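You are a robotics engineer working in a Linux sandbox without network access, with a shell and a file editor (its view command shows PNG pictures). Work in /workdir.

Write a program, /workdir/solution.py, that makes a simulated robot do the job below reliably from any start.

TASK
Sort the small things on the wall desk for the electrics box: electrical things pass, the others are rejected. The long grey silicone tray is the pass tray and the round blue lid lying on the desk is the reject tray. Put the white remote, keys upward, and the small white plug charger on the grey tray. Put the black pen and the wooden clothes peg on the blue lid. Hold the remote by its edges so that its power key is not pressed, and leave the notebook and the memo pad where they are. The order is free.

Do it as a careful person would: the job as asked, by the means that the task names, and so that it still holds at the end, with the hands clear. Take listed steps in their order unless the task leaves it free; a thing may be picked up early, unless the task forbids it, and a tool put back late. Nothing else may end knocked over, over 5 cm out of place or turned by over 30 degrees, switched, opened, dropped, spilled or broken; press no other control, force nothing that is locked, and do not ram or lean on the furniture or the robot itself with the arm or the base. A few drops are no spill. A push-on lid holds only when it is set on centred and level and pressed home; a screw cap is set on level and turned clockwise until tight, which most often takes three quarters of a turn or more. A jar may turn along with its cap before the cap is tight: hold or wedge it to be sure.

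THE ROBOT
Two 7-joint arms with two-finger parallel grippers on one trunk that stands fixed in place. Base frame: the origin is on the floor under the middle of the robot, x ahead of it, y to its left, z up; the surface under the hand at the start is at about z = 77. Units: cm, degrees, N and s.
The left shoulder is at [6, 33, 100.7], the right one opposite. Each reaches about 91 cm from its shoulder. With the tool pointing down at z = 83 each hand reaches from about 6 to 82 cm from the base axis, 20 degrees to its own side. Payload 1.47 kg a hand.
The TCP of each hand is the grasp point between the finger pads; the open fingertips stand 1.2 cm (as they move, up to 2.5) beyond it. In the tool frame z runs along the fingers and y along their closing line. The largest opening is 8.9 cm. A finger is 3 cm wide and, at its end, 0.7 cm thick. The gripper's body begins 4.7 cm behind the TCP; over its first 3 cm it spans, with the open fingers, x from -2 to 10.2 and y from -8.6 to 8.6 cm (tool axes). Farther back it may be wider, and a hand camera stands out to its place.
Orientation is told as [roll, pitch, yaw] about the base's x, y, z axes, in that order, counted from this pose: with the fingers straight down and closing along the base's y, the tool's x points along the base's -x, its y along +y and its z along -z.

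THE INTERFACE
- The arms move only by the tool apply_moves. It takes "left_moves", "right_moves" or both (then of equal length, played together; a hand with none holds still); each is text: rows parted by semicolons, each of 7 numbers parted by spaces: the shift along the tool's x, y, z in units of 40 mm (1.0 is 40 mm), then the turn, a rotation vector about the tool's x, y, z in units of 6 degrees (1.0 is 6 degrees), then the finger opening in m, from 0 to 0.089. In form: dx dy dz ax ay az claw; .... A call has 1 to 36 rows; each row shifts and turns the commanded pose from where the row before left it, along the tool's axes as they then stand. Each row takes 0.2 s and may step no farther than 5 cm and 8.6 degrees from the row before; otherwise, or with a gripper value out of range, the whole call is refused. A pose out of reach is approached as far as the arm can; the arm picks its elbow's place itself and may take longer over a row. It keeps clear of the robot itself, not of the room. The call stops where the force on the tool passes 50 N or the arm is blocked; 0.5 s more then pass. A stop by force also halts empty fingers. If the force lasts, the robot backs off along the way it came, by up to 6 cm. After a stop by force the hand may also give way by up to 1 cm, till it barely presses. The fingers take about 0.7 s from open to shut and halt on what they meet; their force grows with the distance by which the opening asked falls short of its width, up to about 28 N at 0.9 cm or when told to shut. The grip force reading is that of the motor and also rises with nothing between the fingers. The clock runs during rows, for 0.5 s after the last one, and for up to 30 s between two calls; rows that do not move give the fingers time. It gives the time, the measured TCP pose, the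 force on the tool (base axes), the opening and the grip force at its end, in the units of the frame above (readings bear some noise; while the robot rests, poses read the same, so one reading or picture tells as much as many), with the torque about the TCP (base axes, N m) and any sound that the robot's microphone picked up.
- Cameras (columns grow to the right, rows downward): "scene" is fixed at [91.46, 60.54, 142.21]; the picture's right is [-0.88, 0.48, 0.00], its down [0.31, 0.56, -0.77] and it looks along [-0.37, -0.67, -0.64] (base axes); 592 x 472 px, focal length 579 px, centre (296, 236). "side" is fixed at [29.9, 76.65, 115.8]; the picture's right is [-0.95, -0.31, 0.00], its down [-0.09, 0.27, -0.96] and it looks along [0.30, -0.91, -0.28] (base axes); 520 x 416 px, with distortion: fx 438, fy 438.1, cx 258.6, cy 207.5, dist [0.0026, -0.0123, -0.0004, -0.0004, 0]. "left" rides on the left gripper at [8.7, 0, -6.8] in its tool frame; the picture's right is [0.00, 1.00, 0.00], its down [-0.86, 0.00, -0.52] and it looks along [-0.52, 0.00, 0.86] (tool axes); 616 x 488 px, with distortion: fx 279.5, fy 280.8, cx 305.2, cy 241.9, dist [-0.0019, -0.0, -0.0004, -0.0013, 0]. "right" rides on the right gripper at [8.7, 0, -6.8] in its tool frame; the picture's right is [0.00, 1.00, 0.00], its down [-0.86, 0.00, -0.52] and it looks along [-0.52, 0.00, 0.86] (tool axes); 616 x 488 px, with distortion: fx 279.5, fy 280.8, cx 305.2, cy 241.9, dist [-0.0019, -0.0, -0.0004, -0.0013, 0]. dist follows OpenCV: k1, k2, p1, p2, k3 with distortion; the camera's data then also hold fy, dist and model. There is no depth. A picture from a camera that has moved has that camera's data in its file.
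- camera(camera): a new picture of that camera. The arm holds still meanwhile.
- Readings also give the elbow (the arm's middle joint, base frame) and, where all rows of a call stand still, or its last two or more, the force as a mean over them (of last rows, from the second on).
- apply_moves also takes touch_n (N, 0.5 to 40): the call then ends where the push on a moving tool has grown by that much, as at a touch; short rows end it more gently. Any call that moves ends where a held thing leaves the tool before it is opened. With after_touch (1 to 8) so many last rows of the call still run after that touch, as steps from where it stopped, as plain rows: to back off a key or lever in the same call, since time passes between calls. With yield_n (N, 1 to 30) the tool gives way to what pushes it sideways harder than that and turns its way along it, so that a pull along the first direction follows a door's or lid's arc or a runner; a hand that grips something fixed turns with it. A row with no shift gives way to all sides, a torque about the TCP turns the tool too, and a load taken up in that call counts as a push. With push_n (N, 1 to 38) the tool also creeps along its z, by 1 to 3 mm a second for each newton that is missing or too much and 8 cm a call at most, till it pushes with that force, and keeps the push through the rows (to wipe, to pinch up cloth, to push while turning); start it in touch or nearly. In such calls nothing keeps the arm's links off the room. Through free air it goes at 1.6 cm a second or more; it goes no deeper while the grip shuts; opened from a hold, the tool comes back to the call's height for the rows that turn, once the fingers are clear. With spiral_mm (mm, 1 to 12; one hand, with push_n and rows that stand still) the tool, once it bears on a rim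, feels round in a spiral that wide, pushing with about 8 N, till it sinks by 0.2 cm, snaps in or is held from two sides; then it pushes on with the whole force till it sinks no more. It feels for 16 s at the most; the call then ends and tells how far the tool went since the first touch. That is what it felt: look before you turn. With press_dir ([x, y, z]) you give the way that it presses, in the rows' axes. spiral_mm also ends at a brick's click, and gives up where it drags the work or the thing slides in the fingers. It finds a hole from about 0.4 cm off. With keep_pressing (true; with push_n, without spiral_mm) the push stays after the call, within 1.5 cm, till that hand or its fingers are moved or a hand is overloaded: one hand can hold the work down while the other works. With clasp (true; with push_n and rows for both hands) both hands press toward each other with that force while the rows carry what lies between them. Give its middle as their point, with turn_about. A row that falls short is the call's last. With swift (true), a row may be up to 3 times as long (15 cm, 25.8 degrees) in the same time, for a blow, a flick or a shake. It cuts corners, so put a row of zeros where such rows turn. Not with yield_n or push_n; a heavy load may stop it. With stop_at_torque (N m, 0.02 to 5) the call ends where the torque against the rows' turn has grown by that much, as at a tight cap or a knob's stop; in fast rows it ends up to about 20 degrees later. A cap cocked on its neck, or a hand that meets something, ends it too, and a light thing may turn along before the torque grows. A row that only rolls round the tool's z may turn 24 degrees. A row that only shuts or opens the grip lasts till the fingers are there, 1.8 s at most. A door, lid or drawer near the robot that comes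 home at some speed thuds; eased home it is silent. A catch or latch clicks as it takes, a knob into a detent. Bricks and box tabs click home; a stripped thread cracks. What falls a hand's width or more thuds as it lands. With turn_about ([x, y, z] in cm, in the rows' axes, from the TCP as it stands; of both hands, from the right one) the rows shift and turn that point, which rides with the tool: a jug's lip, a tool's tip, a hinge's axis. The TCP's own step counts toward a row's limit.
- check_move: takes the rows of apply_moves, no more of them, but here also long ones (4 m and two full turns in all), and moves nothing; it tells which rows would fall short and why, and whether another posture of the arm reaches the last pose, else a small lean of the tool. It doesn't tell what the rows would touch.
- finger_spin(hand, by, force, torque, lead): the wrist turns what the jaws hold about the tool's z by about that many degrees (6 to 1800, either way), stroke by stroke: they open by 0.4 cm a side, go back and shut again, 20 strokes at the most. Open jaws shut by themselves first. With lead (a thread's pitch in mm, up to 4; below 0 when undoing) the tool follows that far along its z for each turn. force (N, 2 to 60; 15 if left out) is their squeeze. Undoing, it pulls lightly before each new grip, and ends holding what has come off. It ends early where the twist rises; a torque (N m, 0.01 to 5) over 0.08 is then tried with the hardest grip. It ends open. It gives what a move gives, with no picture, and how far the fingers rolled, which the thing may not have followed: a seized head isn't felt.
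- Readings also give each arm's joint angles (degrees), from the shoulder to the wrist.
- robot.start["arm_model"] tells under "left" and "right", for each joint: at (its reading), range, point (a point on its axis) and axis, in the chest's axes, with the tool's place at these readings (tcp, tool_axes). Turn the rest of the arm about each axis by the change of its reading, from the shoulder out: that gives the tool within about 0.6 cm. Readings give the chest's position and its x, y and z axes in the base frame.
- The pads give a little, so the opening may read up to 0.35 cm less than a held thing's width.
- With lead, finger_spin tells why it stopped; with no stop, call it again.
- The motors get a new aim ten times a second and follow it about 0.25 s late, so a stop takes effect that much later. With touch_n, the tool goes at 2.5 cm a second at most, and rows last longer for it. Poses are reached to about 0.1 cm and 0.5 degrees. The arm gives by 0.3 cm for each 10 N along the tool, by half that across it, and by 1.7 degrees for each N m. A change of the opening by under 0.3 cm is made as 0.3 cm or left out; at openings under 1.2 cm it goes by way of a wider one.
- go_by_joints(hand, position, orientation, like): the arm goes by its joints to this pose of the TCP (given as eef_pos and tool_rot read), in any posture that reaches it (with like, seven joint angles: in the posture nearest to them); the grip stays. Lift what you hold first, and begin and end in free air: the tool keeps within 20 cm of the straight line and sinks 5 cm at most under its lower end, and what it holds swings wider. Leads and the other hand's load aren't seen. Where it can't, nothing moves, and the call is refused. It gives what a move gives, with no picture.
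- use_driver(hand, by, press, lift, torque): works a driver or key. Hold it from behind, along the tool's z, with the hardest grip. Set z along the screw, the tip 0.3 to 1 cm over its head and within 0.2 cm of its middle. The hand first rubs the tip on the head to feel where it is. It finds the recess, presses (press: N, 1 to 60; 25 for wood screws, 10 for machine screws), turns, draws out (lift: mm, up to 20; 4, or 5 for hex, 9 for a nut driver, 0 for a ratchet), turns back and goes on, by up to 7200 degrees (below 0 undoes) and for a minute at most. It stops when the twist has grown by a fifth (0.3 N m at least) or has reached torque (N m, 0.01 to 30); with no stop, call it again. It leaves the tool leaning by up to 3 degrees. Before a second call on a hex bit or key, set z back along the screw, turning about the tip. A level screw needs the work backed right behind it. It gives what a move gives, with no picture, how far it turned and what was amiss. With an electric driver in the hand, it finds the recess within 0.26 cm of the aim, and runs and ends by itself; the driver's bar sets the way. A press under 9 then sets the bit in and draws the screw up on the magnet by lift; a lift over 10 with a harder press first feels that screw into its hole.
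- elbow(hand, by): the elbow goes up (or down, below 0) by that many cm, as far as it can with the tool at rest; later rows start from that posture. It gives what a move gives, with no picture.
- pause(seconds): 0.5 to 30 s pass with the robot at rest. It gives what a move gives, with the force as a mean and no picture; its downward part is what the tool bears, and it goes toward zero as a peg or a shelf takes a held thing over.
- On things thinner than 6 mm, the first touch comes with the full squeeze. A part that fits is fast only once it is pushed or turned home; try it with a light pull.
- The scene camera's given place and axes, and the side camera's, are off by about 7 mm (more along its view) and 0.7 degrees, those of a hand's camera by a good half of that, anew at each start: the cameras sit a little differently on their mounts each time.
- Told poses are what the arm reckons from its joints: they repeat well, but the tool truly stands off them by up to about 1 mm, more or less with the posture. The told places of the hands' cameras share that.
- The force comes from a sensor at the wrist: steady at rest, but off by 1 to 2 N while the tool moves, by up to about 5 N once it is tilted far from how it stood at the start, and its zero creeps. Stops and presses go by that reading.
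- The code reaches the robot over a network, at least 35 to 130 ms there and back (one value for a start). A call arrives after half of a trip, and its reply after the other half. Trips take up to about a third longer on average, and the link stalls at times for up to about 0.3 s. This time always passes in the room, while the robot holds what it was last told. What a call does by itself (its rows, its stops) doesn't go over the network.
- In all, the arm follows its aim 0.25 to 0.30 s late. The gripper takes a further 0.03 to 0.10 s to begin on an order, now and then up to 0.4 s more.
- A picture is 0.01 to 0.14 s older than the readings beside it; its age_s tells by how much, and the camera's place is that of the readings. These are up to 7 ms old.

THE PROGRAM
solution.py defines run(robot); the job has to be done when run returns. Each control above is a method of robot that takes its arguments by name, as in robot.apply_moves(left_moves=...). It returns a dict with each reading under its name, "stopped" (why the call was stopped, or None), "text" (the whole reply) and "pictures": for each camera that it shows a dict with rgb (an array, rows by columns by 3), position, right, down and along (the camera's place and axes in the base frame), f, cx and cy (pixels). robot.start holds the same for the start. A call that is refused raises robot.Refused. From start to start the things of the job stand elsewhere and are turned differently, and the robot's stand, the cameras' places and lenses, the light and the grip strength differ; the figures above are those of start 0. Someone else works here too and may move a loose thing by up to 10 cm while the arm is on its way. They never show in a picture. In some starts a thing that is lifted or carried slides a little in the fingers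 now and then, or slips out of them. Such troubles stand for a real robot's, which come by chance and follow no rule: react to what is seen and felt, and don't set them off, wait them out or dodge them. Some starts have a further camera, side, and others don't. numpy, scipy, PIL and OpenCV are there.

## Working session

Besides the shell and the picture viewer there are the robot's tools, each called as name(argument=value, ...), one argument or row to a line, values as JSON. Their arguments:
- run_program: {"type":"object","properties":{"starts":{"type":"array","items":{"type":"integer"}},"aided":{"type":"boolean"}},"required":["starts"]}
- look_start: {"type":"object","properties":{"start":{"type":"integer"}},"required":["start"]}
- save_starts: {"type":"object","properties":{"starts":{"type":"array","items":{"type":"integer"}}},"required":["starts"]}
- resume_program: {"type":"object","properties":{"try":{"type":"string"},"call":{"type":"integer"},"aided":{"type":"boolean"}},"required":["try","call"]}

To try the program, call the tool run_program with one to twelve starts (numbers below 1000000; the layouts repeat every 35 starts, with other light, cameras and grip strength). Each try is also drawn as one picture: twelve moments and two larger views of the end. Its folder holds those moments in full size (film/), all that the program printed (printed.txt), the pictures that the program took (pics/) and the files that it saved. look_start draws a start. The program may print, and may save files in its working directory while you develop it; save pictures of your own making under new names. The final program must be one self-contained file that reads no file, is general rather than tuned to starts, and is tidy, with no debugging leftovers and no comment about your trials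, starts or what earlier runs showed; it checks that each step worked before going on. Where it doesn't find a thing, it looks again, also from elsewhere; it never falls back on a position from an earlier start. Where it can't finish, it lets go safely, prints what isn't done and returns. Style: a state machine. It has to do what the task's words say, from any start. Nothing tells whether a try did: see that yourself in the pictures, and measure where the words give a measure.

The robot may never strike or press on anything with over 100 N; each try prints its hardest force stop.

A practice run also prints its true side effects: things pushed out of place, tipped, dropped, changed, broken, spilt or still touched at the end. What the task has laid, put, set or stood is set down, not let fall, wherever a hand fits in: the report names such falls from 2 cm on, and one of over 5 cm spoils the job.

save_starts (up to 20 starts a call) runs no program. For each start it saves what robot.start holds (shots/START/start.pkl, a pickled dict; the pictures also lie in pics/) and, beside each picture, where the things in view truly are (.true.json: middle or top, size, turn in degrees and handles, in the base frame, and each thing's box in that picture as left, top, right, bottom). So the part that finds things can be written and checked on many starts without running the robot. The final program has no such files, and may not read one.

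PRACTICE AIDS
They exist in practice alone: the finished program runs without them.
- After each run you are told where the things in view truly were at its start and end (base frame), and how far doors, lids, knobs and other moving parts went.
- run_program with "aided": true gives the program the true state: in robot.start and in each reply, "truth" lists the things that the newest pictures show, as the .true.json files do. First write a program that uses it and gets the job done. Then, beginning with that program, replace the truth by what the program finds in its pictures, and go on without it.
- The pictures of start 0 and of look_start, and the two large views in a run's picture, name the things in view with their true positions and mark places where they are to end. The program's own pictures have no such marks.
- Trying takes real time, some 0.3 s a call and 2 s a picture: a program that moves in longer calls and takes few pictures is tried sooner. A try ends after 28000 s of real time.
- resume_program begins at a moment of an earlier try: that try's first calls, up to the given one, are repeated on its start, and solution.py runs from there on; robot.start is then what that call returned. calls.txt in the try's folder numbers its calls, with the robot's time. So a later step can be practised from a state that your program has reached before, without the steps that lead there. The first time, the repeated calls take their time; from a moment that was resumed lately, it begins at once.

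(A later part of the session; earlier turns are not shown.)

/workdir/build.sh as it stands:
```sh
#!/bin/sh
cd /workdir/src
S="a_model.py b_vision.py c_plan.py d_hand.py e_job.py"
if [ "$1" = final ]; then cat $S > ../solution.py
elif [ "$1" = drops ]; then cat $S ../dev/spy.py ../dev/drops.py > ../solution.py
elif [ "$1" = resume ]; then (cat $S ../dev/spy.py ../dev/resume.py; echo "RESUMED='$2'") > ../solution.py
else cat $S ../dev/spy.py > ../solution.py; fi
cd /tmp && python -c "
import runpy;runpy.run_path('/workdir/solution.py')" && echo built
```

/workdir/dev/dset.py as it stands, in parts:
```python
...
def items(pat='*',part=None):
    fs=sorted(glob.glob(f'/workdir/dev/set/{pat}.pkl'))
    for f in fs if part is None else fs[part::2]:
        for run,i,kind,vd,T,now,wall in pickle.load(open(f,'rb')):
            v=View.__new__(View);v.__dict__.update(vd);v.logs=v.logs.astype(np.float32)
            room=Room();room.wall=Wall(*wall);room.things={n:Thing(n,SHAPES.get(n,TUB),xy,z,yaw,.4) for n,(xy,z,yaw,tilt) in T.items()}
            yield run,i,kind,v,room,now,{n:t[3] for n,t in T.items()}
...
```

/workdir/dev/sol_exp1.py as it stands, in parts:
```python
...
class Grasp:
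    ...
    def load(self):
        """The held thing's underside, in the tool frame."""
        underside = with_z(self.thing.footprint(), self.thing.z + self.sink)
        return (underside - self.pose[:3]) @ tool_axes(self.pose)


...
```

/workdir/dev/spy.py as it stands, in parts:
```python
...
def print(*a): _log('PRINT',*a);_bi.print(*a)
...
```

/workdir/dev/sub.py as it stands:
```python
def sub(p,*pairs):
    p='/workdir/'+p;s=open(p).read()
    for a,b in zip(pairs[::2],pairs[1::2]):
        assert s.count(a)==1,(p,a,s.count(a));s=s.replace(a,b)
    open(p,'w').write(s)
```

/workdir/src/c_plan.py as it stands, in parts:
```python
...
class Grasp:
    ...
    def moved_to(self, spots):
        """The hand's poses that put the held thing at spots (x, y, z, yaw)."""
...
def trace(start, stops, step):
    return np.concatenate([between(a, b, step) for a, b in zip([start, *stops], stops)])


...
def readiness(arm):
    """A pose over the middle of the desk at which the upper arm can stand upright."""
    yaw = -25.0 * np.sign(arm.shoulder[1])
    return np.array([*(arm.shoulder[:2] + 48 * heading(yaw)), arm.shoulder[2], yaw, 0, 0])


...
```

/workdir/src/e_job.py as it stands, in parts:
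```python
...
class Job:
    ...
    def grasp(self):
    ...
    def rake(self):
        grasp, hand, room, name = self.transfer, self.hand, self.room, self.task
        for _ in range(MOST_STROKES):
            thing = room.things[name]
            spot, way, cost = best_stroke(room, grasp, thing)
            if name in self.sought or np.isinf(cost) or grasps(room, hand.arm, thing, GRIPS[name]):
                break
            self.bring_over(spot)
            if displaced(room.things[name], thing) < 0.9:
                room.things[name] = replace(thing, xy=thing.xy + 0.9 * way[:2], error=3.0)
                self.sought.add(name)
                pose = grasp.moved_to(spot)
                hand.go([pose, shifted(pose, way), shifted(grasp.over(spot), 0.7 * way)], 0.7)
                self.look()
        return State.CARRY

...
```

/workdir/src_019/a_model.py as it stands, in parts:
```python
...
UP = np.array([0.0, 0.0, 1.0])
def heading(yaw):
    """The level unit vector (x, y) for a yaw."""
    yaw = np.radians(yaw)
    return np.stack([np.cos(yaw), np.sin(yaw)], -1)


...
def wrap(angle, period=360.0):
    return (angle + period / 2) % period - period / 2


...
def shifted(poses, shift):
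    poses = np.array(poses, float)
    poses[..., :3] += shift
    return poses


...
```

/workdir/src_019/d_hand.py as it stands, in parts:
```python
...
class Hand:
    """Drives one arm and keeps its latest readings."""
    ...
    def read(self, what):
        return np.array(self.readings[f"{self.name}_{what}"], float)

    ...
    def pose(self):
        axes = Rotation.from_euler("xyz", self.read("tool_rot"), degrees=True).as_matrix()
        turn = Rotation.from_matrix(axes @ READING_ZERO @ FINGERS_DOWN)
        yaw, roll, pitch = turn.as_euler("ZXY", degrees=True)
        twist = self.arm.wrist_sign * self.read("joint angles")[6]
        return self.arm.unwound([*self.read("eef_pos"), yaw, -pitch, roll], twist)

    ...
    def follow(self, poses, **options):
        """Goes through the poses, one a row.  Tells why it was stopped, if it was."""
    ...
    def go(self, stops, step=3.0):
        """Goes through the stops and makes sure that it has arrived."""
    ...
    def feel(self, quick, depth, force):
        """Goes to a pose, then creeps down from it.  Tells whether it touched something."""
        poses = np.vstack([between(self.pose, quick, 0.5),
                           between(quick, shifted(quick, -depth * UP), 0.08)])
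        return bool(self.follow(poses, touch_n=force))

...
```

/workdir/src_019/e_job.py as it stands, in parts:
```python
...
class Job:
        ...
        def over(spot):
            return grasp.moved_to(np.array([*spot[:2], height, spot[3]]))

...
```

```bash
cd /workdir; sed -n '/^CHOOSE/,/^CHECK/p' runs/020_start74/dbg.txt | sed 's/ q \[.*\] e \[[^]]*\]//' | cut -c1-170 | head -60; cd dev; python slides.py '020*'
```

```text
CHOOSE
  plan charger RAKE left [38.5, -3.9, 80.4, -45.2, 45.0, 0.0] open 6.8 w 4.8 foot 77.6 cost 18.4 spot [42.5, -8.5, 77.6, 315.3] cpu 4.8
APPROACH
   . 5 159.7 left 20 [35.42, -1.04, 84.8] [0.2, 45.1, 135.2] F [-0.3, -0.7, -0.4] gap 6.78 
  look 6 left tray=(0.1 -0.1 0) memo(-0.3 -0.5 -1) remote(-0.1 -0.0 -0) | sought | cpu 0.3
  plan charger RAKE left [38.1, -4.0, 80.4, -45.2, 45.0, 0.0] open 6.8 w 4.8 foot 77.6 cost 16.9 spot [42.5, -8.5, 77.6, 315.3] cpu 4.4
GRASP
   . 7 165.8 left 4 [36.39, -2.11, 82.96] [-0.3, 44.9, 134.4] F [0.0, -0.9, -0.2] gap 6.78 
  look 8 left remote(-0.0 -0.1 0) | sought | cpu 0.2
   . 9 171.4 left 35 [38.11, -3.91, 79.99] [0.1, 45.0, 134.8] F [-0.4, -0.4, 0.4] gap 6.78 STOP stopped in row 24 (left hand): the force on the tool changed by as much as
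   . 10 172.3 left 1 [38.05, -4.02, 80.41] [0.3, 45.1, 135.2] F [0.3, -1.1, -0.2] gap 6.78 
   . 11 174.1 left 4 [38.02, -3.96, 80.34] [0.2, 45.1, 135.2] F [-0.8, -0.6, 0.5] gap 4.8 
RAKE
   . 12 175.8 left 5 [38.09, -3.92, 84.11] [0.3, 45.0, 135.2] F [-0.1, -1.0, -1.1] gap 4.8 
   . 13 183.6 left 36 [87.52, 13.49, 84.09] [0.2, 45.0, -168.1] F [-0.4, -0.4, -0.8] gap 4.8 
   . 14 184.8 left 3 [88.89, 13.96, 84.03] [-0.5, 45.2, -167.6] F [-0.4, -0.5, -0.9] gap 4.8 
  look 15 left charger=(-0.2 0.3 -1) tub(0.2 0.2 0) | sought | cpu 0.2
   . 16 191.0 left 27 [87.5, 19.93, 84.05] [0.1, 44.7, -166.7] F [-0.2, -0.1, -0.9] gap 4.8 
  look 17 left charger(-0.2 -0.0 -2) tub(0.7 0.7 0) | sought | cpu 0.2
   . 18 193.1 left 6 [89.84, 20.44, 84.11] [-0.1, 45.0, -157.4] F [-0.2, -0.1, -0.7] gap 4.8 
  look 19 left charger=(-0.2 -0.0 -2) tub(-0.4 0.8 0) | sought | cpu 0.2
   . 20 199.3 left 27 [87.48, 26.12, 84.0] [0.0, 45.0, -156.9] F [-0.2, 0.0, -1.0] gap 4.8 
  look 21 left charger(-0.3 -0.1 -2) | sought | cpu 0.2
   . 22 204.0 left 19 [88.35, 47.3, 84.07] [-0.3, 45.1, 152.1] F [-0.3, -0.6, -1.3] gap 4.8 
  look 23 left charger(-0.1 -0.0 -2) | sought | cpu 0.2
   . 24 210.2 left 27 [85.31, 41.74, 84.05] [0.0, 45.0, 152.0] F [-0.1, -0.5, -1.1] gap 4.8 
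  look 25 left charger MOVED(3.7)(0.0 0.1 1) tub(1.1 -0.6 0) BAD | sought | cpu 0.2
CARRY
   . 26 218.4 left 36 [47.91, 5.18, 85.26] [0.1, 44.8, 138.9] F [0.0, -0.4, -1.1] gap 4.8 
   . 27 221.2 left 11 [38.29, -4.41, 84.06] [-0.1, 45.2, 135.1] F [-0.2, -0.7, -0.9] gap 4.8 
  look 28 left tray=(0.1 -0.1 0) memo=(-0.3 -0.5 -1) | sought | cpu 0.2
PLACE
   . 29 222.5 left 2 [38.29, -4.4, 84.08] [-0.1, 45.2, 135.1] F [-0.1, -0.6, -1.0] gap 4.8 
   . 30 228.0 left 36 [38.43, -4.4, 80.37] [0.2, 45.0, 135.3] F [-0.4, -0.5, -0.2] gap 4.8 STOP stopped in row 25 (left hand): the force on the tool changed by as much as
   . 31 229.6 left 4 [38.43, -4.4, 80.37] [0.2, 45.0, 135.3] F [-0.2, -0.6, -0.2] gap 6.78 
   . 32 231.3 left 5 [35.4, -1.32, 84.63] [0.1, 45.0, 135.3] F [0.1, -0.7, -0.4] gap 6.78 
  look 33 left tray=(0.1 -0.1 0) memo(-0.4 -0.5 -1) remote(-0.1 -0.0 -1) | sought | cpu 0.3
SURVEY
CHOOSE
  plan charger CARRY left [90.4, 31.3, 80.1, -27.0, 45.0, 5.0] open 6.0 w 3.6 foot 77.0 cost 5.7 spot [52.0, -18.0, 77.6, 405.3] cpu 0.7
APPROACH
   . 34 237.8 left 24 [86.53, 32.78, 84.05] [-6.8, 44.7, 148.1] F [-0.2, -0.4, -0.1] gap 6.02 
  look 35 left charger(-0.1 0.2 -0) tub(0.8 -0.5 0) | sought | cpu 0.3
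  plan charger CARRY left [90.5, 31.1, 80.1, -28.1, 45.0, 5.0] open 6.0 w 3.6 foot 77.0 cost 4.4 spot [52.0, -18.0, 77.6, 405.3] cpu 0.6
GRASP
   . 36 240.1 left 4 [87.66, 32.38, 83.2] [-6.9, 44.7, 147.2] F [-0.2, -0.6, 0.0] gap 6.02 
  look 37 left charger(-0.2 0.2 1) tub(0.6 0.0 0) | sought | cpu 0.2
   . 38 245.2 left 28 [90.42, 31.09, 79.82] [-6.8, 44.7, 147.3] F [-0.2, -0.4, 0.3] gap 6.02 STOP stopped in row 22 (left hand): the force on the tool changed by as much 
   . 39 246.0 left 1 [90.53, 31.03, 80.12] [-7.5, 44.5, 146.3] F [-0.3, -0.7, -0.3] gap 6.02 
   . 40 247.8 left 4 [90.53, 31.08, 80.08] [-7.7, 44.8, 146.2] F [-0.2, -0.5, 0.0] gap 3.71 
CARRY
   . 41 249.6 left 6 [90.53, 31.09, 84.86] [-7.7, 44.8, 146.2] F [-0.2, -0.5, -0.6] gap 3.71 
   . 42 257.4 left 36 [58.78, -9.32, 85.14] [-7.3, 45.0, 58.0] F [0.4, -0.3, -1.1] gap 3.71 
   . 43 259.8 left 9 [52.29, -17.43, 84.83] [-7.2, 44.8, 39.9] F [0.2, -0.3, -1.0] gap 3.71 
  look 44 left  | sought | cpu 0.2
PLACE
   . 45 261.1 left 2 [52.35, -17.44, 84.84] [-7.2, 44.7, 40.4] F [0.1, -0.4, -0.9] gap 3.71 
   . 46 266.6 left 36 [52.35, -17.4, 80.7] [-7.1, 44.8, 40.3] F [0.2, -0.5, 0.6] gap 3.71 STOP stopped in row 25 (left hand): the force on the tool changed by as much as 
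   . 47 268.2 left 4 [52.35, -17.4, 80.7] [-7.1, 44.8, 40.3] F [0.1, -0.2, -0.2] gap 6.02 
   . 48 269.7 left 5 [55.11, -14.14, 84.97] [-7.1, 44.8, 40.3] F [-0.1, -0.5, -0.2] gap 6.02 
2
```

View /workdir/runs/020_start74/film.png

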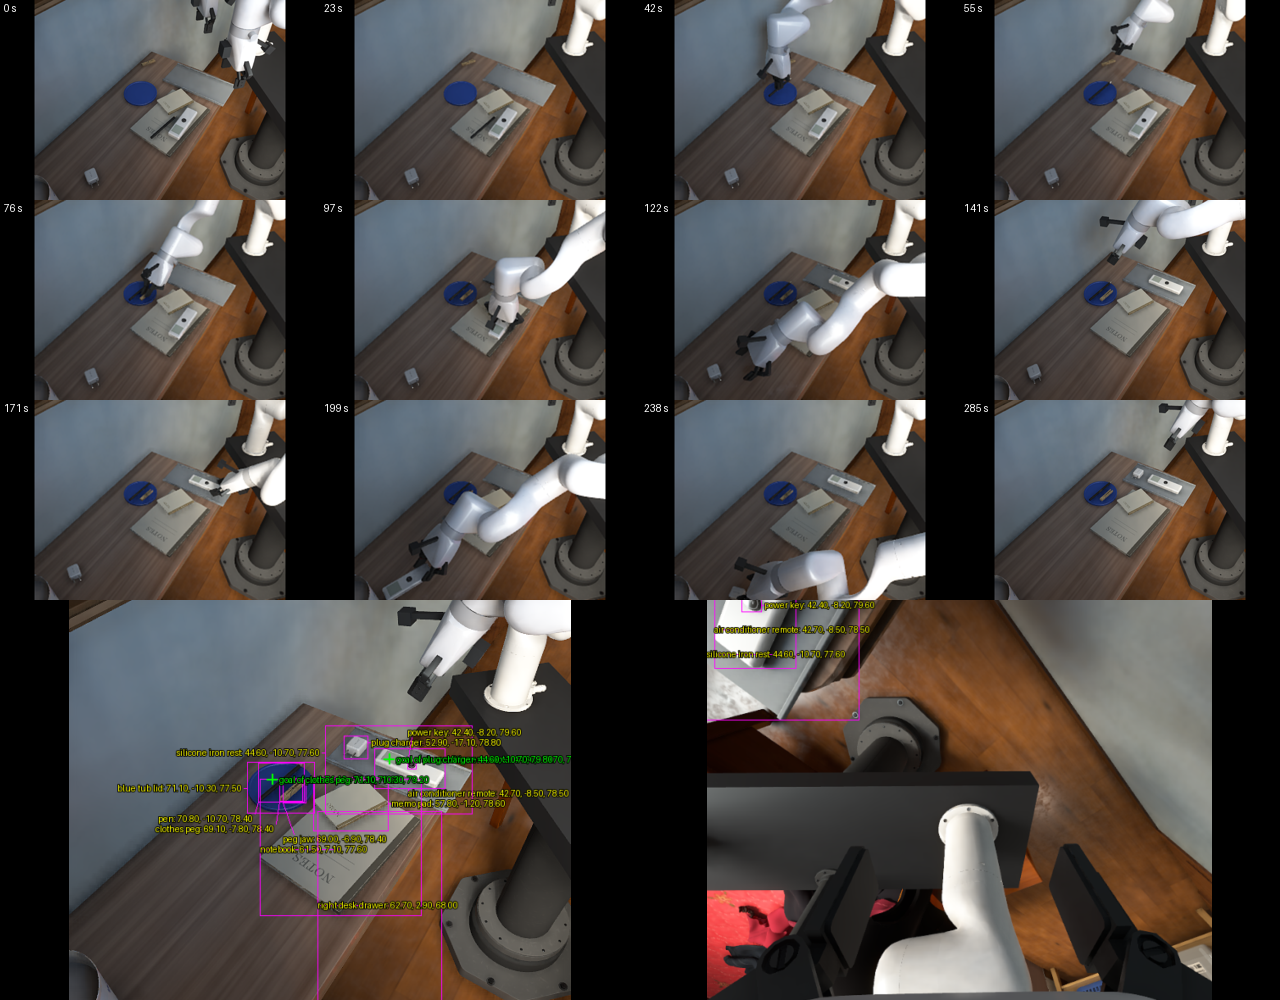

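```bash
cd /workdir/dev; cat > c2.py <<'E'
from sub import sub
sub('src/e_job.py','''                pose = grasp.moved_to(spot)
                hand.go([pose, shifted(pose, way), shifted(grasp.over(spot), 0.7 * way)], 0.7)
''','''                hand.feel(shifted(grasp.moved_to(spot), 0.2 * UP), 0.2, 4.0)
                hand.go([shifted(hand.pose, 0.1 * UP), shifted(hand.pose, way + 0.1 * UP),
                         shifted(grasp.over(spot), 0.7 * way)], 0.7)
''')
E
python c2.py; cd ..; sh build.sh resume 005_start6
```

```text
built
```

resume_program(
  try="005_start6",
  call=55,
  aided=true,
)

```text
start 6: the program ran to its end; ended at 450 s after 153 calls; force stops 0; side effects: none; picture: runs/021_start6/film.png
truly, at the start (base frame, cm): air conditioner remote middle [56.6, 26.6, 79.1], turned -45.0 degrees; silicone iron rest middle [43.3, 5.2, 77.6], turned 45.0 degrees; pen middle [63.9, 26.3, 78.7], turned -55.0 degrees; blue tub lid middle [69.9, 5.5, 77.5], turned -45.0 degrees; clothes peg middle [58.4, -15.5, 77.5], turned -66.0 degrees; plug charger middle [91.1, 37.6, 78.2], turned 125.0 degrees; power key middle [56.2, 26.3, 80.2], slid to -0.0 (shut 0.0, open 0.2); notebook middle [60.2, 22.9, 77.6], turned -51.0 degrees; memo pad middle [56.6, 14.6, 78.6], turned -69.0 degrees; peg jaw middle [59.3, -15.7, 77.5], turned to -0.0 degrees (shut 0.0, open 15.0); right desk drawer middle [55.6, 17.1, 68.0], slid to 0.0 (shut 0.0, open 28.0)
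truly, at the end (base frame, cm): air conditioner remote middle [40.8, 7.8, 78.5], turned -135.0 degrees; silicone iron rest middle [43.4, 5.2, 77.6], turned 45.0 degrees; pen middle [69.9, 5.5, 78.4], turned -60.0 degrees; blue tub lid middle [69.9, 5.5, 77.5], turned -45.0 degrees; clothes peg middle [68.1, 8.9, 78.4], turned -141.0 degrees; plug charger middle [80.2, 56.2, 78.2], turned 158.0 degrees; notebook middle [60.2, 22.9, 77.6], turned -51.0 degrees; memo pad middle [56.6, 14.6, 78.6], turned -69.0 degrees; peg jaw middle [68.2, 8.0, 78.4], turned to -0.0 degrees (shut 0.0, open 15.0); right desk drawer middle [55.6, 17.1, 68.0], slid to 0.0 (shut 0.0, open 28.0); power key middle [40.4, 8.2, 79.6], slid to -0.0 (shut 0.0, open 0.2)
truly, parts that move: power key slides from 0 (shut) to 2 (open) mm: -0 at the start, -0 to -0 on the way, -0 at the end; peg jaw turns from 0 (shut) to 15 (open) degrees: -0 at the start, -0 to 2.3 on the way, -0 at the end; right desk drawer slides from 0 (shut) to 280 (open) mm: 0 at the start, 0 to 0 on the way, 0 at the end; left desk drawer slides from 0 (shut) to 280 (open) mm: 0 at the start, 0 to 0 on the way, 0 at the end
Trouble in RAKE: the left hand fell short of its aim
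Trouble in CARRY: the left hand was stopped in row 5 (left hand): the held thing left the tool
Trouble in APPROACH: the left hand fell short of its aim
Trouble in APPROACH: the left hand fell short of its aim
Trouble in APPROACH: the left hand fell short of its aim
Trouble in APPROACH: row 1 steps farther than a row can; nothing moved
Trouble in APPROACH: the left hand fell short of its aim
Trouble in APPROACH: the left hand fell short of its aim
Trouble in SURVEY: the left hand fell short of its aim
Trouble in SURVEY: the left hand fell short of its aim
Trouble in SURVEY: the left hand fell short of its aim
Trouble in CHECK: the left hand fell short of its aim
Trouble in SURVEY: the left hand fell short of its aim
Trouble in CHECK: the left hand fell short of its aim
Trouble in SURVEY: the left hand fell short of its aim
Trouble in CHECK: the left hand fell short of its aim
Trouble in SURVEY: the left hand fell short of its aim
Not done: the charger could not be found.
```

```bash
cd /workdir; sed -n '/^RAKE/,$p' runs/021_start6/dbg.txt | sed 's/ F \[[^]]*\]//; s/, approached as far as the arm can//; s/| cpu.*//' | cut -c1-190 | head -90 | grep -v "^SURVEY\|^CHOOSE\|^RECOVER"
```

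```text
RAKE
   . 15 167.6 left 5 [37.07, 11.45, 83.98] [0.0, 50.1, 135.0] gap 4.81 q [3, -15, 34, 162, 148, 24, -149] e [2, 30, 130] 
   . 16 176.1 left 36 [85.8, 30.02, 84.02] [-0.1, 49.9, -168.0] gap 4.81 q [-142, -71, 130, 72, 76, 12, -24] e [31, 18, 107] 
   . 17 178.2 left 7 [92.71, 32.68, 84.06] [0.1, 50.2, -159.7] gap 4.81 q [-158, -89, 112, 36, 59, 29, 16] e [35, 27, 99] 
  look 18 left charger(-0.3 -0.1 1) | sought 
   . 19 181.4 left 11 [92.79, 32.68, 80.28] [0.1, 50.0, -159.8] gap 4.81 q [-162, -94, 110, 28, 57, 28, 22] e [35, 29, 97] 
   . 20 186.5 left 22 [90.6, 38.51, 84.11] [0.0, 50.1, -159.8] gap 4.81 q [-155, -83, 119, 52, 67, 22, -2] e [34, 24, 102] 
  look 21 left charger(-0.2 -0.2 -1) tub(-0.1 0.4 0) | sought 
   . 22 188.8 left 6 [91.85, 38.82, 83.99] [0.0, 49.7, -150.4] gap 4.81 q [-160, -90, 107, 37, 57, 32, 25] e [35, 28, 99] 
  look 23 left charger=(-0.2 -0.2 -1) tub(-0.2 -1.0 0) | sought 
   . 24 191.7 left 10 [91.88, 38.81, 80.31] [-0.1, 50.2, -150.4] gap 4.81 q [-163, -95, 106, 32, 56, 30, 30] e [35, 29, 97] 
   . 25 196.8 left 22 [88.74, 44.23, 84.03] [-0.2, 50.0, -150.4] gap 4.81 q [-154, -84, 114, 57, 66, 23, 7] e [34, 25, 102] 
  look 26 left charger(-0.3 -0.2 -1) tub(0.9 0.1 0) | sought 
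   . 27 199.1 left 6 [89.69, 44.55, 83.99] [0.1, 49.7, -140.8] gap 4.81 q [-158, -90, 104, 46, 57, 34, 30] e [35, 27, 100] 
  look 28 left charger=(-0.3 -0.2 -1) tub(0.2 -1.2 0) | sought 
   . 29 202.3 left 10 [89.74, 44.6, 80.25] [-0.3, 50.0, -140.6] gap 4.81 q [-160, -94, 103, 41, 56, 32, 35] e [35, 28, 97] 
   . 30 207.4 left 22 [85.84, 49.36, 84.03] [0.2, 50.2, -140.7] gap 4.81 q [-152, -84, 111, 64, 65, 24, 14] e [34, 24, 102] 
  look 31 left charger(-0.3 -0.2 -1) tub(0.7 -0.5 0) | sought 
   . 32 211.6 left 18 [81.48, 66.6, 84.96] [0.2, 50.0, 177.1] gap 4.81 q [-175, -93, 88, 62, 140, 68, -70] e [36, 36, 99] left hand out of reach: row 14 (row 14: joint 1 at its end (1 is at 
   . 33 212.4 left 4 [81.51, 66.51, 85.02] [0.2, 50.0, 177.1] gap 4.81 q [-175, -93, 88, 62, 140, 68, -70] e [36, 36, 99] left hand out of reach: row 1 (row 1: joint 1 at its end (1 is at th
PRINT Trouble in RAKE: the left hand fell short of its aim
   . 34 213.9 left 4 [81.51, 66.51, 85.01] [0.2, 49.9, 177.1] gap 4.81 q [-175, -93, 88, 62, 140, 68, -70] e [36, 36, 99] 
   . 35 221.8 left 36 [81.52, 66.34, 82.39] [0.2, 49.9, 176.6] gap 4.81 q [-176, -95, 89, 61, 141, 67, -71] e [35, 36, 98] 
   . 36 229.7 left 36 [81.56, 66.01, 79.91] [-0.2, 50.7, 176.9] gap 4.81 q [-175, -98, 89, 62, 145, 64, -72] e [35, 36, 97] STOP stopped in row 36 (left hand): the force on the tool changed 
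   . 37 231.4 left 4 [81.58, 66.01, 79.9] [-0.3, 50.2, 176.3] gap 6.8 q [-175, -98, 89, 61, 144, 65, -72] e [35, 36, 97] 
   . 38 233.1 left 5 [76.99, 66.31, 83.75] [-0.3, 50.2, 176.3] gap 6.8 q [-168, -95, 88, 79, 144, 75, -76] e [36, 32, 98] 
  look 39 left remote(0.1 0.0 0) charger MOVED(1.9)(-0.3 -0.0 -1) tub(0.6 -1.0 0) | sought 
  NO PLAN remote (array([87.4, 65.7]), 357)
  plan charger HAUL left [86.9, 59.3, 79.5, 54.1, 55.0, 0.0] open 8.9 w 6.2 foot 77.0 cost 21.0 spot [80.8, 55.4, 77.0, 159.1] cpu 0.3
APPROACH
   . 40 239.6 left 25 [49.67, 12.69, 100.92] [0.1, -0.2, 155.3] gap 8.88 q [-101, -90, 52, 101, 81, 128, -50] e [16, 5, 104] 
   . 41 241.7 left elbow [49.69, 12.63, 100.88] [0.2, -0.1, 155.2] gap 8.88 q [-75, -9, 95, 108, 10, 71, -7] e [10, 27, 130] left hand out of reach: row 1 
   . 42 244.6 left go_by_joints [49.71, 12.67, 100.87] [0.4, 0.0, 155.0] gap 8.88 q [5, 1, 20, 109, 0, 70, 0] e [11, 31, 130] 
   . 43 249.9 left 23 [83.8, 55.47, 83.08] [0.2, 55.1, -125.7] gap 8.88 q [8, 66, -34, 65, -35, 22, 86] e [35, 32, 109] 
  look 44 left remote(0.3 -0.1 -0) charger(-0.2 0.0 0) tub(0.6 -0.8 0) | sought 
  plan charger HAUL left [86.9, 59.2, 79.5, 55.3, 55.0, 0.0] open 8.9 w 6.2 foot 77.0 cost 19.4 spot [80.8, 55.3, 77.0, 160.3] cpu 0.3
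GRASP
   . 45 251.8 left 3 [84.42, 55.64, 82.64] [-0.1, 55.1, -124.7] gap 8.88 q [7, 68, -33, 60, -34, 25, 85] e [35, 32, 108] 
  look 46 left charger(-0.2 0.0 -0) tub(0.6 -0.4 0) | sought 
   . 47 258.4 left 30 [86.93, 59.21, 78.96] [0.0, 55.1, -124.6] gap 8.88 q [-5, 86, -29, 30, -28, 34, 77] e [35, 38, 98] STOP stopped in row 28 (left hand): the force on the tool changed by 
   . 48 259.5 left 1 [86.81, 59.29, 79.5] [-0.2, 55.1, -124.8] gap 8.88 q [-4, 83, -29, 34, -29, 32, 77] e [35, 38, 100] 
   . 49 261.4 left 4 [86.82, 59.28, 79.55] [-0.2, 55.1, -124.7] gap 6.11 q [-4, 83, -29, 34, -29, 32, 77] e [35, 38, 100] 
HAUL
   . 50 264.9 left 14 [79.37, 54.35, 79.78] [0.1, 55.1, -124.5] gap 6.11 q [17, 64, -42, 80, -38, 15, 97] e [34, 28, 110] 
   . 51 266.8 left 4 [79.36, 54.34, 79.67] [-0.7, 55.0, -125.2] gap 8.88 q [17, 64, -42, 80, -38, 15, 96] e [34, 28, 110] 
   . 52 268.4 left 5 [76.53, 50.32, 83.18] [-0.7, 55.0, -125.2] gap 8.88 q [26, 56, -46, 92, -41, 16, 99] e [31, 25, 114] 
  look 53 left remote(0.2 -0.1 0) charger(-0.2 0.0 -1) | sought 
  plan remote CARRY left [85.9, 65.7, 79.6, -2.8, 55.0, 0.0] open 6.8 w 4.8 foot 77.0 cost 11.8 spot [40.6, 7.9, 77.6, 315.1] cpu 0.1
APPROACH
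   . 54 272.5 left 13 [80.99, 65.87, 83.02] [0.7, 55.3, 177.7] gap 6.76 q [-62, 84, 64, 65, -58, 14, -16] e [24, 57, 101] 
   . 55 278.4 left 26 [49.6, 12.7, 100.68] [-0.1, 0.0, 155.0] gap 8.88 q [-56, 25, 94, 108, -26, 75, 20] e [17, 40, 127] 
   . 56 279.7 left elbow [49.6, 12.72, 100.67] [-0.1, -0.1, 155.0] gap 8.88 q [-55, 6, 83, 109, -7, 70, 5] e [12, 33, 130] left hand out of reach: row 1 
   . 57 282.1 left go_by_joints [49.62, 12.77, 100.68] [0.0, 0.1, 155.0] gap 8.88 q [9, 1, 16, 110, 0, 70, 0] e [11, 31, 130] 
   . 58 288.2 left 26 [80.93, 65.98, 83.09] [0.0, 55.0, 177.3] gap 6.76 q [-40, 63, 26, 66, 51, 12, -86] e [29, 49, 110] 
  look 59 left remote(0.1 -0.0 0) tub(0.3 -1.0 0) | sought 
  plan remote CARRY left [85.9, 65.7, 79.6, -2.7, 55.0, 0.0] open 6.8 w 4.8 foot 77.0 cost 10.3 spot [40.6, 7.9, 77.6, 315.1] cpu 0.1
GRASP
   . 60 290.0 left 3 [82.17, 65.76, 82.34] [-0.1, 55.0, 177.2] gap 6.76 q [-37, 66, 24, 62, 49, 13, -84] e [30, 49, 108] 
  look 61 left remote(0.1 -0.0 0) tub(0.5 -0.6 0) | sought 
   . 62 295.8 left 29 [85.83, 65.9, 79.33] [-0.1, 55.0, 177.2] gap 6.76 q [-30, 82, 16, 36, 42, 20, -71] e [33, 46, 100] STOP stopped in row 24 (left hand): the force on the tool changed by 
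   . 63 296.7 left 1 [85.77, 65.7, 79.59] [-0.1, 55.0, 177.3] gap 6.76 q [-30, 80, 16, 39, 43, 20, -72] e [33, 47, 101] 
   . 64 298.6 left 4 [85.78, 65.69, 79.74] [-0.1, 55.1, 177.2] gap 4.81 q [-30, 80, 16, 39, 43, 20, -72] e [32, 46, 101] 
CARRY
   . 65 300.1 left 6 [85.87, 65.72, 83.72] [-0.1, 55.0, 177.3] gap 3.76 q [-30, 74, 15, 43, 42, 20, -69] e [32, 47, 104] STOP stopped in row 5 (left hand): the held thing left the tool; the 
PRINT Trouble in CARRY: the left hand was stopped in row 5 (left hand): the held thing left the tool
   . 66 301.2 left 2 [85.91, 65.68, 85.73] [-0.1, 55.0, 177.3] gap 3.76 q [-30, 71, 14, 45, 42, 21, -68] e [32, 47, 105] 
   . 67 302.9 left 4 [85.91, 65.68, 85.72] [-0.1, 55.0, 177.2] gap 6.76 q [-30, 71, 14, 45, 42, 21, -68] e [32, 47, 105] 
   . 68 304.2 left 3 [84.03, 65.81, 87.09] [-0.1, 55.0, 177.3] gap 6.76 q [-34, 64, 18, 56, 45, 18, -73] e [31, 47, 109] 
  look 69 left remote(0.1 -0.1 0) tub(0.3 -0.0 0) | sought 
  plan remote CARRY left [86.0, 65.6, 79.6, -2.7, 55.0, 0.0] open 6.8 w 4.8 foot 77.0 cost 13.4 spot [40.6, 7.9, 77.6, 315.1] cpu 0.1
APPROACH
   . 70 306.5 left 5 [81.08, 65.81, 83.04] [-0.1, 55.0, 177.3] gap 6.76 q [-40, 63, 26, 66, 50, 12, -86] e [29, 49, 110] 
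  look 71 left remote(0.0 -0.0 -0) tub(0.7 -1.0 0) BAD | sought 
  plan remote CARRY left [85.8, 65.6, 79.6, -3.1, 55.0, 0.0] open 6.8 w 4.8 foot 77.0 cost 13.3 spot [40.6, 7.9, 77.6, 315.1] cpu 0.1
GRASP
   . 72 308.4 left 3 [82.17, 65.79, 82.27] [-0.1, 55.0, 176.7] gap 6.76 q [-38, 66, 24, 62, 48, 13, -84] e [30, 49, 108] 
  look 73 left remote(0.0 -0.0 0) tub(0.3 -0.1 0) | sought 
   . 74 314.1 left 29 [85.87, 65.75, 79.34] [-0.1, 55.0, 176.7] gap 6.76 q [-30, 82, 17, 36, 41, 21, -71] e [32, 47, 100] STOP stopped in row 24 (left hand): the force on the tool changed by
   . 75 315.0 left 1 [85.84, 65.66, 79.67] [-0.1, 55.0, 176.8] gap 6.76 q [-30, 80, 17, 38, 41, 20, -72] e [33, 47, 101] 
   . 76 316.9 left 4 [85.84, 65.65, 79.64] [-0.1, 55.0, 176.7] gap 4.81 q [-30, 80, 17, 38, 41, 20, -72] e [33, 47, 101] 
CARRY
   . 77 318.8 left 6 [85.84, 65.65, 83.88] [0.0, 54.9, 176.8] gap 4.81 q [-31, 74, 16, 44, 41, 21, -69] e [32, 47, 104] 
```

```bash
cd /workdir; sed -n '/^RAKE/,$p' runs/021_start6/dbg.txt | sed 's/ F \[[^]]*\]//; s/, approached as far as the arm can//; s/| cpu.*//; s/ gap [0-9.]*//;s/left hand out of reach//' | tail -n +90 | grep -v "^SURVEY\|^CHOOSE\|^RECOVER\|look\|PRINT" | cut -c1-175| head -24;  sed -n '1,/^RAKE/p' runs/021_start6/dbg.txt | grep "^   \." | sed 's/ F \[[^]]*\]//; s/ gap [0-9.]*//' | cut -c1-130; grep -m3 "q \[" runs/020_start74/dbg.txt | sed 's/.*q \[/[/' ; grep -A3 "^RAKE" runs/020_start74/dbg.txt | sed 's/.*q \[/[/'; python - <<'E'
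import pickle
s=pickle.load(open('/workdir/shots/0/start.pkl','rb'));print(s['arm_model']['left']['range'],s['arm_model']['right']['range'])
E
```

```text
   . 77 318.8 left 6 [85.84, 65.65, 83.88] [0.0, 54.9, 176.8] q [-31, 74, 16, 44, 41, 21, -69] e [32, 47, 104] 
   . 78 326.7 left 36 [52.9, 25.08, 85.08] [0.1, 55.0, 147.4] q [-78, 77, 91, 153, 45, -45, -111] e [17, 60, 107] 
   . 79 332.0 left 16 [39.48, 9.02, 83.99] [0.4, 55.1, 135.3] q [-24, 26, 50, 171, -7, -58, -25] e [22, 36, 126] 
PLACE
   . 81 333.5 left 2 [39.48, 9.01, 83.99] [-0.3, 54.8, 134.7] q [-23, 26, 50, 171, -6, -58, -25] e [22, 36, 126] 
   . 82 338.8 left 36 [39.69, 8.91, 80.29] [0.4, 55.1, 135.3] q [-17, 39, 42, 167, -6, -66, -33] e [28, 36, 121] STOP stopped in row 23 (left hand): the force on the tool chan
   . 83 340.4 left 4 [39.7, 8.92, 80.3] [0.3, 55.0, 135.3] q [-17, 39, 42, 167, -6, -66, -33] e [28, 36, 121] 
   . 84 342.5 left 5 [36.12, 12.34, 83.74] [0.3, 55.0, 135.3] q [-10, 20, 28, 178, -18, -66, -17] e [21, 33, 127] 
  plan charger CARRY left [80.7, 55.8, 80.1, -22.7, 25.0, 5.0] open 4.7 w 3.6 foot 77.0 cost 3.8 spot [49.1, -0.6, 77.6, 585.1] cpu 0.4
APPROACH
   . 86 348.2 left 25 [71.21, 49.3, 87.15] [-4.9, 30.1, 151.5] q [-17, 69, -26, 29, -131, -66, 117] e [33, 44, 107] : row 20 (row 20: the arm is stretched; short by 1.2 cm and
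   . 87 349.2 left 5 [71.26, 49.38, 87.18] [-4.9, 30.2, 151.6] q [-18, 71, -26, 25, -131, -67, 118] e [33, 44, 106] : row 1 (row 1: the arm is stretched; short by 2.5 cm and 2
  plan charger CARRY left [80.3, 55.6, 80.1, -22.1, 40.0, 5.0] open 4.7 w 3.6 foot 77.0 cost 3.9 spot [49.1, -0.6, 77.6, 575.1] cpu 0.5
APPROACH
   . 89 351.2 left 7 [71.37, 49.6, 87.19] [-5.0, 30.7, 151.5] q [-18, 71, -26, 25, -131, -66, 118] e [33, 44, 106] : row 2 (row 2: the arm is stretched; short by 2.0 cm and 2.
   . 90 352.1 left 5 [71.52, 49.78, 87.06] [-5.1, 31.1, 152.0] q [-18, 70, -28, 27, -129, -66, 117] e [33, 44, 106] : row 1 (row 1: the arm is stretched; short by 2.0 cm and 2
  plan charger CARRY left [80.4, 55.6, 80.1, -22.5, 25.0, 5.0] open 4.7 w 3.6 foot 77.0 cost 5.3 spot [49.1, -0.6, 77.6, 585.1] cpu 0.8
APPROACH
   . 92 354.3 left 6 [71.64, 49.9, 87.07] [-5.3, 31.3, 152.0] q [-18, 71, -28, 26, -128, -66, 117] e [33, 44, 106] : row 2 (row 2: the arm is stretched; short by 2.9 cm and 2.
   . 93 355.2 left 4 [71.64, 49.88, 87.05] [-5.3, 31.3, 152.0] q [-18, 71, -28, 26, -128, -66, 117] e [33, 44, 106] : row 1 (row 1: the arm is stretched; short by 3.0 cm and 2
  plan charger CARRY left [80.5, 55.5, 80.1, 157.4, -25.0, -5.0] open 6.0 w 3.6 foot 77.0 cost 3.8 spot [50.2, -1.7, 77.6, 405.1] cpu 0.9
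APPROACH
   . 95 358.6 left 36 [71.44, 49.8, 87.1] [-4.2, 25.3, 174.0] q [-8, 73, -57, 25, -115, -69, 143] e [34, 42, 106] : row 5 (row 5: the arm is stretched; short by 0.2 cm and 3.0
  plan charger CARRY left [80.6, 56.1, 80.3, -22.3, 40.0, -10.0] open 4.7 w 3.6 foot 77.0 cost 6.4 spot [49.1, -0.6, 77.6, 405.1] cpu 0.5
   . 1 133.6 left 16 [49.53, 12.67, 100.77] [-0.2, 0.0, 155.0] q [106, 28, -95, 108, 28, 76, -22] e [7, 19, 127] 
   . 2 134.9 left elbow [49.51, 12.69, 100.75] [-0.1, 0.0, 155.0] q [109, 10, -88, 109, 10, 71, -8] e [9, 26, 130] left hand out o
   . 3 137.4 left go_by_joints [49.48, 12.71, 100.77] [0.0, 0.1, 155.1] q [38, 0, -13, 110, 0, 70, 0] e [11, 31, 130] 
   . 4 139.5 left 7 [53.64, 13.77, 103.58] [-0.2, 19.9, 164.7] q [36, -8, -13, 120, -6, 48, 12] e [8, 33, 130] 
   . 6 144.3 left 14 [73.73, 36.06, 102.45] [-0.1, 30.1, -180.0] q [16, 20, -22, 95, 15, 37, -12] e [21, 31, 126] 
   . 8 152.7 left 19 [34.31, 14.58, 84.33] [0.2, 49.9, 134.7] q [10, -26, 28, 171, 140, 25, -140] e [-3, 32, 129] 
   . 10 157.3 left 4 [34.91, 13.57, 82.84] [-0.1, 50.3, 134.9] q [5, -20, 32, 169, 148, 27, -149] e [0, 31, 130] 
   . 12 162.8 left 35 [36.9, 11.57, 79.97] [0.3, 49.9, 135.3] q [-2, -5, 35, 162, 157, 29, -165] e [8, 30, 130] STOP stopped in ro
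   . 13 163.7 left 1 [37.09, 11.42, 80.39] [0.3, 49.9, 135.3] q [-2, -6, 35, 161, 156, 28, -164] e [8, 30, 130] 
   . 14 165.8 left 4 [37.09, 11.43, 80.39] [0.3, 49.9, 135.2] q [-2, -6, 35, 161, 156, 28, -164] e [8, 30, 130] 
[33, 13, 3, 96, -4, 51, 8] e [15, 26, 128] 
[15, 27, -7, 83, 9, 40, -11] e [23, 29, 124] 
[98, 9, -47, 163, -1, -35, 10] e [9, 24, 129] 
RAKE
[89, 16, -41, 155, -9, -33, 18] e [10, 21, 128] 
[29, 68, -26, 54, -6, 22, 44] e [32, 21, 107] 
[26, 73, -26, 44, -6, 27, 44] e [33, 22, 105] 
[[-175.0, 175.0], [-116.0, 118.0], [-175.0, 175.0], [-3.0, 181.0], [-175.0, 175.0], [-95.0, 178.0], [-175.0, 175.0]] [[-175.0, 175.0], [-116.0, 118.0], [-175.0, 175.0], [-3.0, 181.0], [-175.0, 175.0], [-95.0, 178.0], [-175.0, 175.0]]
```

```bash
cd /workdir/dev; cat > c1.py <<'E'
import glob,pickle,numpy as np
for d in sorted(glob.glob('/workdir/runs/*'))[8:]:
    try: L=pickle.load(open(d+'/log.pkl','rb'))
    except Exception: continue
    Q=[(i,h,np.array(r[h+'_joint angles']),r[h+'_eef_pos'],r[h+'_tool_rot']) for i,(n,k,r) in enumerate(L) if n=='apply_moves' for h in('left','right') if h+'_moves' in k]
    bad=[x for x in Q if abs(x[2][4])>75 or x[2][5]<5]
    if bad and not d.split('/')[-1][:3] in('016','017','018','021'):
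        x=min(bad,key=lambda x:x[2][5]-abs(x[2][4]));print(d[-12:],len(bad),'of',len(Q),x[0],x[1],x[2].round().astype(int),np.round(x[3]),round(x[4][1]),'last',Q[-1][2].round().astype(int))
E
python c1.py; python - <<'E'
import pickle,numpy as np
s=pickle.load(open('/workdir/shots/0/start.pkl','rb'));m=s['arm_model']['left'];print({k:np.round(v,2).tolist() for k,v in m.items()})
E
```

```text
/007_start11 10 of 43 59 left [ 136  -77 -116   72 -110   28   47] [86. 39. 84.] 50 last [ 48 -71 -32 139 -32 106  27]
s/007_start8 6 of 44 61 left [ 34  30  18 131  13 -31 -11] [ 47. -13.  84.] 50 last [ 58 -76 -34 137 -36 112  34]
s/008_start0 4 of 69 71 left [ 46  68  45  48 -76  99 115] [ 48. -19.  85.] 40 last [ -7 -29  38 151  31  35 -22]
s/009_start4 23 of 73 28 right [ -4  25  10 135  15 -16 -34] [ 63. -30.  80.] 34 last [ 32   3  17 126  -4  31   7]
s/009_start6 6 of 65 88 left [ 14   7 -19 178 -55 -55   9] [34. 15. 85.] 49 last [100 -35 -59 144 -50  45  45]
/010_start10 6 of 52 26 right [-122  -43  141  129   47  -21    9] [ 64. -28.  81.] 50 last [ 68  -2 -19 118  -3  43   6]
/010_start13 4 of 57 69 left [ 39  85 -64  63  88  15 -12] [88. 31. 83.] 54 last [ 36  67 -64  69  81  41 -37]
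s/010_start9 24 of 92 32 left [ 142  -82  -76   55 -104   68   19] [ 87.  42. 101.] 40 last [ 36 -11   7 127   3  43  -4]
/011_start13 6 of 54 71 left [ 21  42  19 102 -43  -7  34] [ 57. -17.  85.] 44 last [  6  21  46  96 -20  50  13]
/011_start14 14 of 69 90 left [ 45  34  -1 108 -22  -3  22] [ 53. -17.  85.] 40 last [ 32  11  18 103  -6  47   7]
/011_start15 3 of 65 70 left [ 53  75 -60  93  31   1  44] [80. 31. 83.] 60 last [ 61  15 -23  98  10  48 -10]
/011_start16 13 of 63 64 left [ 43  62 -43  97  -4 -23  47] [80. 20. 83.] 60 last [ 65  14 -21  99   6  48  -3]
/011_start17 10 of 67 73 left [ 35  39  -6 108  38 -14 -10] [70.  6. 83.] 44 last [ 35  -5  11 121   1  44   1]
/012_start19 11 of 115 80 right [   4   31    5  111 -106    8  105] [ 66. -20.  80.] 40 last [ 54   1  -5 114  -2  45   5]
/013_start39 17 of 127 58 right [  2  28  -3 134 -15 -24  -6] [ 64. -30.  80.] 40 last [ 39  22 -23  89  10  51  -1]
/013_start41 3 of 150 169 left [ 38  53 -42 103  10  -6  35] [78. 35. 84.] 50 last [  7 -27  29 138  15  46  -4]
/014_start39 66 of 112 25 left [ 48  62  -8  73 -27 -11  32] [ 63. -26.  83.] 55 last [ 40  -1   8 117  -2  44   6]
/019_start52 5 of 57 27 left [48 56 -8 80 13 -1  5] [ 67. -18.  82.] 45 last [ 76  -6 -29 121  -5  44   5]
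/019_start74 12 of 48 26 right [ -8  28  12 135   3 -24 -25] [ 64. -30.  80.] 40 last [ 16  58 -14  57   9  26   6]
/020_start74 12 of 36 30 left [ 16  30  43 150  30 -45 -30] [38. -4. 80.] 45 last [ 26  -1  23 117  -1  44   5]Traceback (most recent call last):
  File "<stdin>", line 2, in <module>
    return _wrapfunc(a, 'round', decimals=decimals, out=out)
    return _wrapit(obj, method, *args, **kwds)
    result = getattr(arr, method)(*args, **kwds)
numpy._core._exceptions._UFuncOutputCastingError: Cannot cast ufunc 'multiply' output from dtype('float64') to dtype('bool') with casting rule 'same_kind'
```

```bash
cd /workdir; grep -n "34[89]\.[0-9] s" runs/021_start6/calls.txt; cat src/a_model.py src/b_vision.py src/c_plan.py src/d_hand.py src/e_job.py > solution.py; cat >> solution.py <<'E'

def run(robot):
    import pickle
    first=pickle.load(open('/workdir/runs/005_start6/log.pkl','rb'))[0][2]
    robot.start={**first,**robot.pause(seconds=0.5),'arm_model':first['arm_model']}
    h=Hand(robot,'left')
    def say(t): print(t,h.pose.round().tolist(),h.read('joint angles').round().tolist(),h.readings['stopped'],[l[:90] for l in h.readings['text'].split('\n') if 'reach' in l or 'swing' in l])
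    say('now')
    R=readiness(h.arm)
    h.follow(trace(h.pose,[shifted(h.pose,[-8,-3,8]),R,R],3.0));say('ready')
    h.readings=robot.elbow(hand='left',by=30);say('elbow')
    for pitch in (0,20,35,50):
        P=R+[0,0,0,0,pitch,0]+np.array([*(pitch/5*heading(R[3])),0,0,0,0])
        h.follow(trace(h.pose,[P,P],3.0));say(pitch)
        q=h.read('joint angles')
        try:
            h.readings=robot.go_by_joints(hand='left',position=h.read('eef_pos').tolist(),orientation=h.read('tool_rot').tolist(),like=[wrap(q[0]+q[2]),0,0,110,0,70,0]);say('went')
            if abs(h.read('joint angles')[4])<60: break
        except robot.Refused as e: print('refused',e)
E
```

```text
146:146 348.2 s apply_moves
147:147 349.2 s apply_moves
148:148 349.3 s camera
```

resume_program(
  try="021_start6",
  call=147,
  aided=true,
)

```text
start 6: the program ran to its end; ended at 358 s after 5 calls; force stops 0; side effects: none; picture: runs/022_start6/film.png
truly, at the start (base frame, cm): air conditioner remote middle [56.6, 26.6, 79.1], turned -45.0 degrees; silicone iron rest middle [43.3, 5.2, 77.6], turned 45.0 degrees; pen middle [63.9, 26.3, 78.7], turned -55.0 degrees; blue tub lid middle [69.9, 5.5, 77.5], turned -45.0 degrees; clothes peg middle [58.4, -15.5, 77.5], turned -66.0 degrees; plug charger middle [91.1, 37.6, 78.2], turned 125.0 degrees; power key middle [56.2, 26.3, 80.2], slid to -0.0 (shut 0.0, open 0.2); notebook middle [60.2, 22.9, 77.6], turned -51.0 degrees; memo pad middle [56.6, 14.6, 78.6], turned -69.0 degrees; peg jaw middle [59.3, -15.7, 77.5], turned to -0.0 degrees (shut 0.0, open 15.0); right desk drawer middle [55.6, 17.1, 68.0], slid to 0.0 (shut 0.0, open 28.0)
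truly, at the end (base frame, cm): air conditioner remote middle [87.5, 66.9, 77.9], turned -96.0 degrees; silicone iron rest middle [43.4, 5.2, 77.6], turned 45.0 degrees; pen middle [69.9, 5.5, 78.4], turned -60.0 degrees; blue tub lid middle [69.9, 5.5, 77.5], turned -45.0 degrees; clothes peg middle [68.1, 8.9, 78.4], turned -141.0 degrees; plug charger middle [80.1, 57.1, 78.2], turned 131.0 degrees; memo pad middle [56.6, 14.6, 78.6], turned -69.0 degrees; notebook middle [60.2, 22.9, 77.6], turned -51.0 degrees; peg jaw middle [68.2, 8.0, 78.4], turned to -0.0 degrees (shut 0.0, open 15.0); right desk drawer middle [55.6, 17.1, 68.0], slid to 0.0 (shut 0.0, open 28.0)
truly, parts that move: power key slides from 0 (shut) to 2 (open) mm: -0 at the start, -0 to -0 on the way, -0 at the end; peg jaw turns from 0 (shut) to 15 (open) degrees: -0 at the start, -0 to -0 on the way, -0 at the end; right desk drawer slides from 0 (shut) to 280 (open) mm: 0 at the start, 0 to 0 on the way, 0 at the end; left desk drawer slides from 0 (shut) to 280 (open) mm: 0 at the start, 0 to 0 on the way, 0 at the end
now [79.0, 59.0, 86.0, -21.0, 23.0, 6.0] [-175.0, -83.0, 93.0, 51.0, 102.0, 79.0, -70.0] None []
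ready [49.0, 13.0, 101.0, -25.0, -0.0, -0.0] [-92.0, -78.0, 62.0, 103.0, 70.0, 114.0, -47.0] None []
elbow [49.0, 13.0, 101.0, -25.0, -0.0, -0.0] [-72.0, -9.0, 93.0, 109.0, 10.0, 71.0, -8.0] None ['left hand out of reach, approached as far as the arm can: row 1']
0 [50.0, 13.0, 101.0, -25.0, -0.0, 0.0] [-72.0, -10.0, 93.0, 109.0, 10.0, 71.0, -8.0] None []
went [49.0, 13.0, 101.0, -25.0, -0.0, 0.0] [-2.0, 1.0, 27.0, 109.0, -1.0, 70.0, 0.0] None []
```

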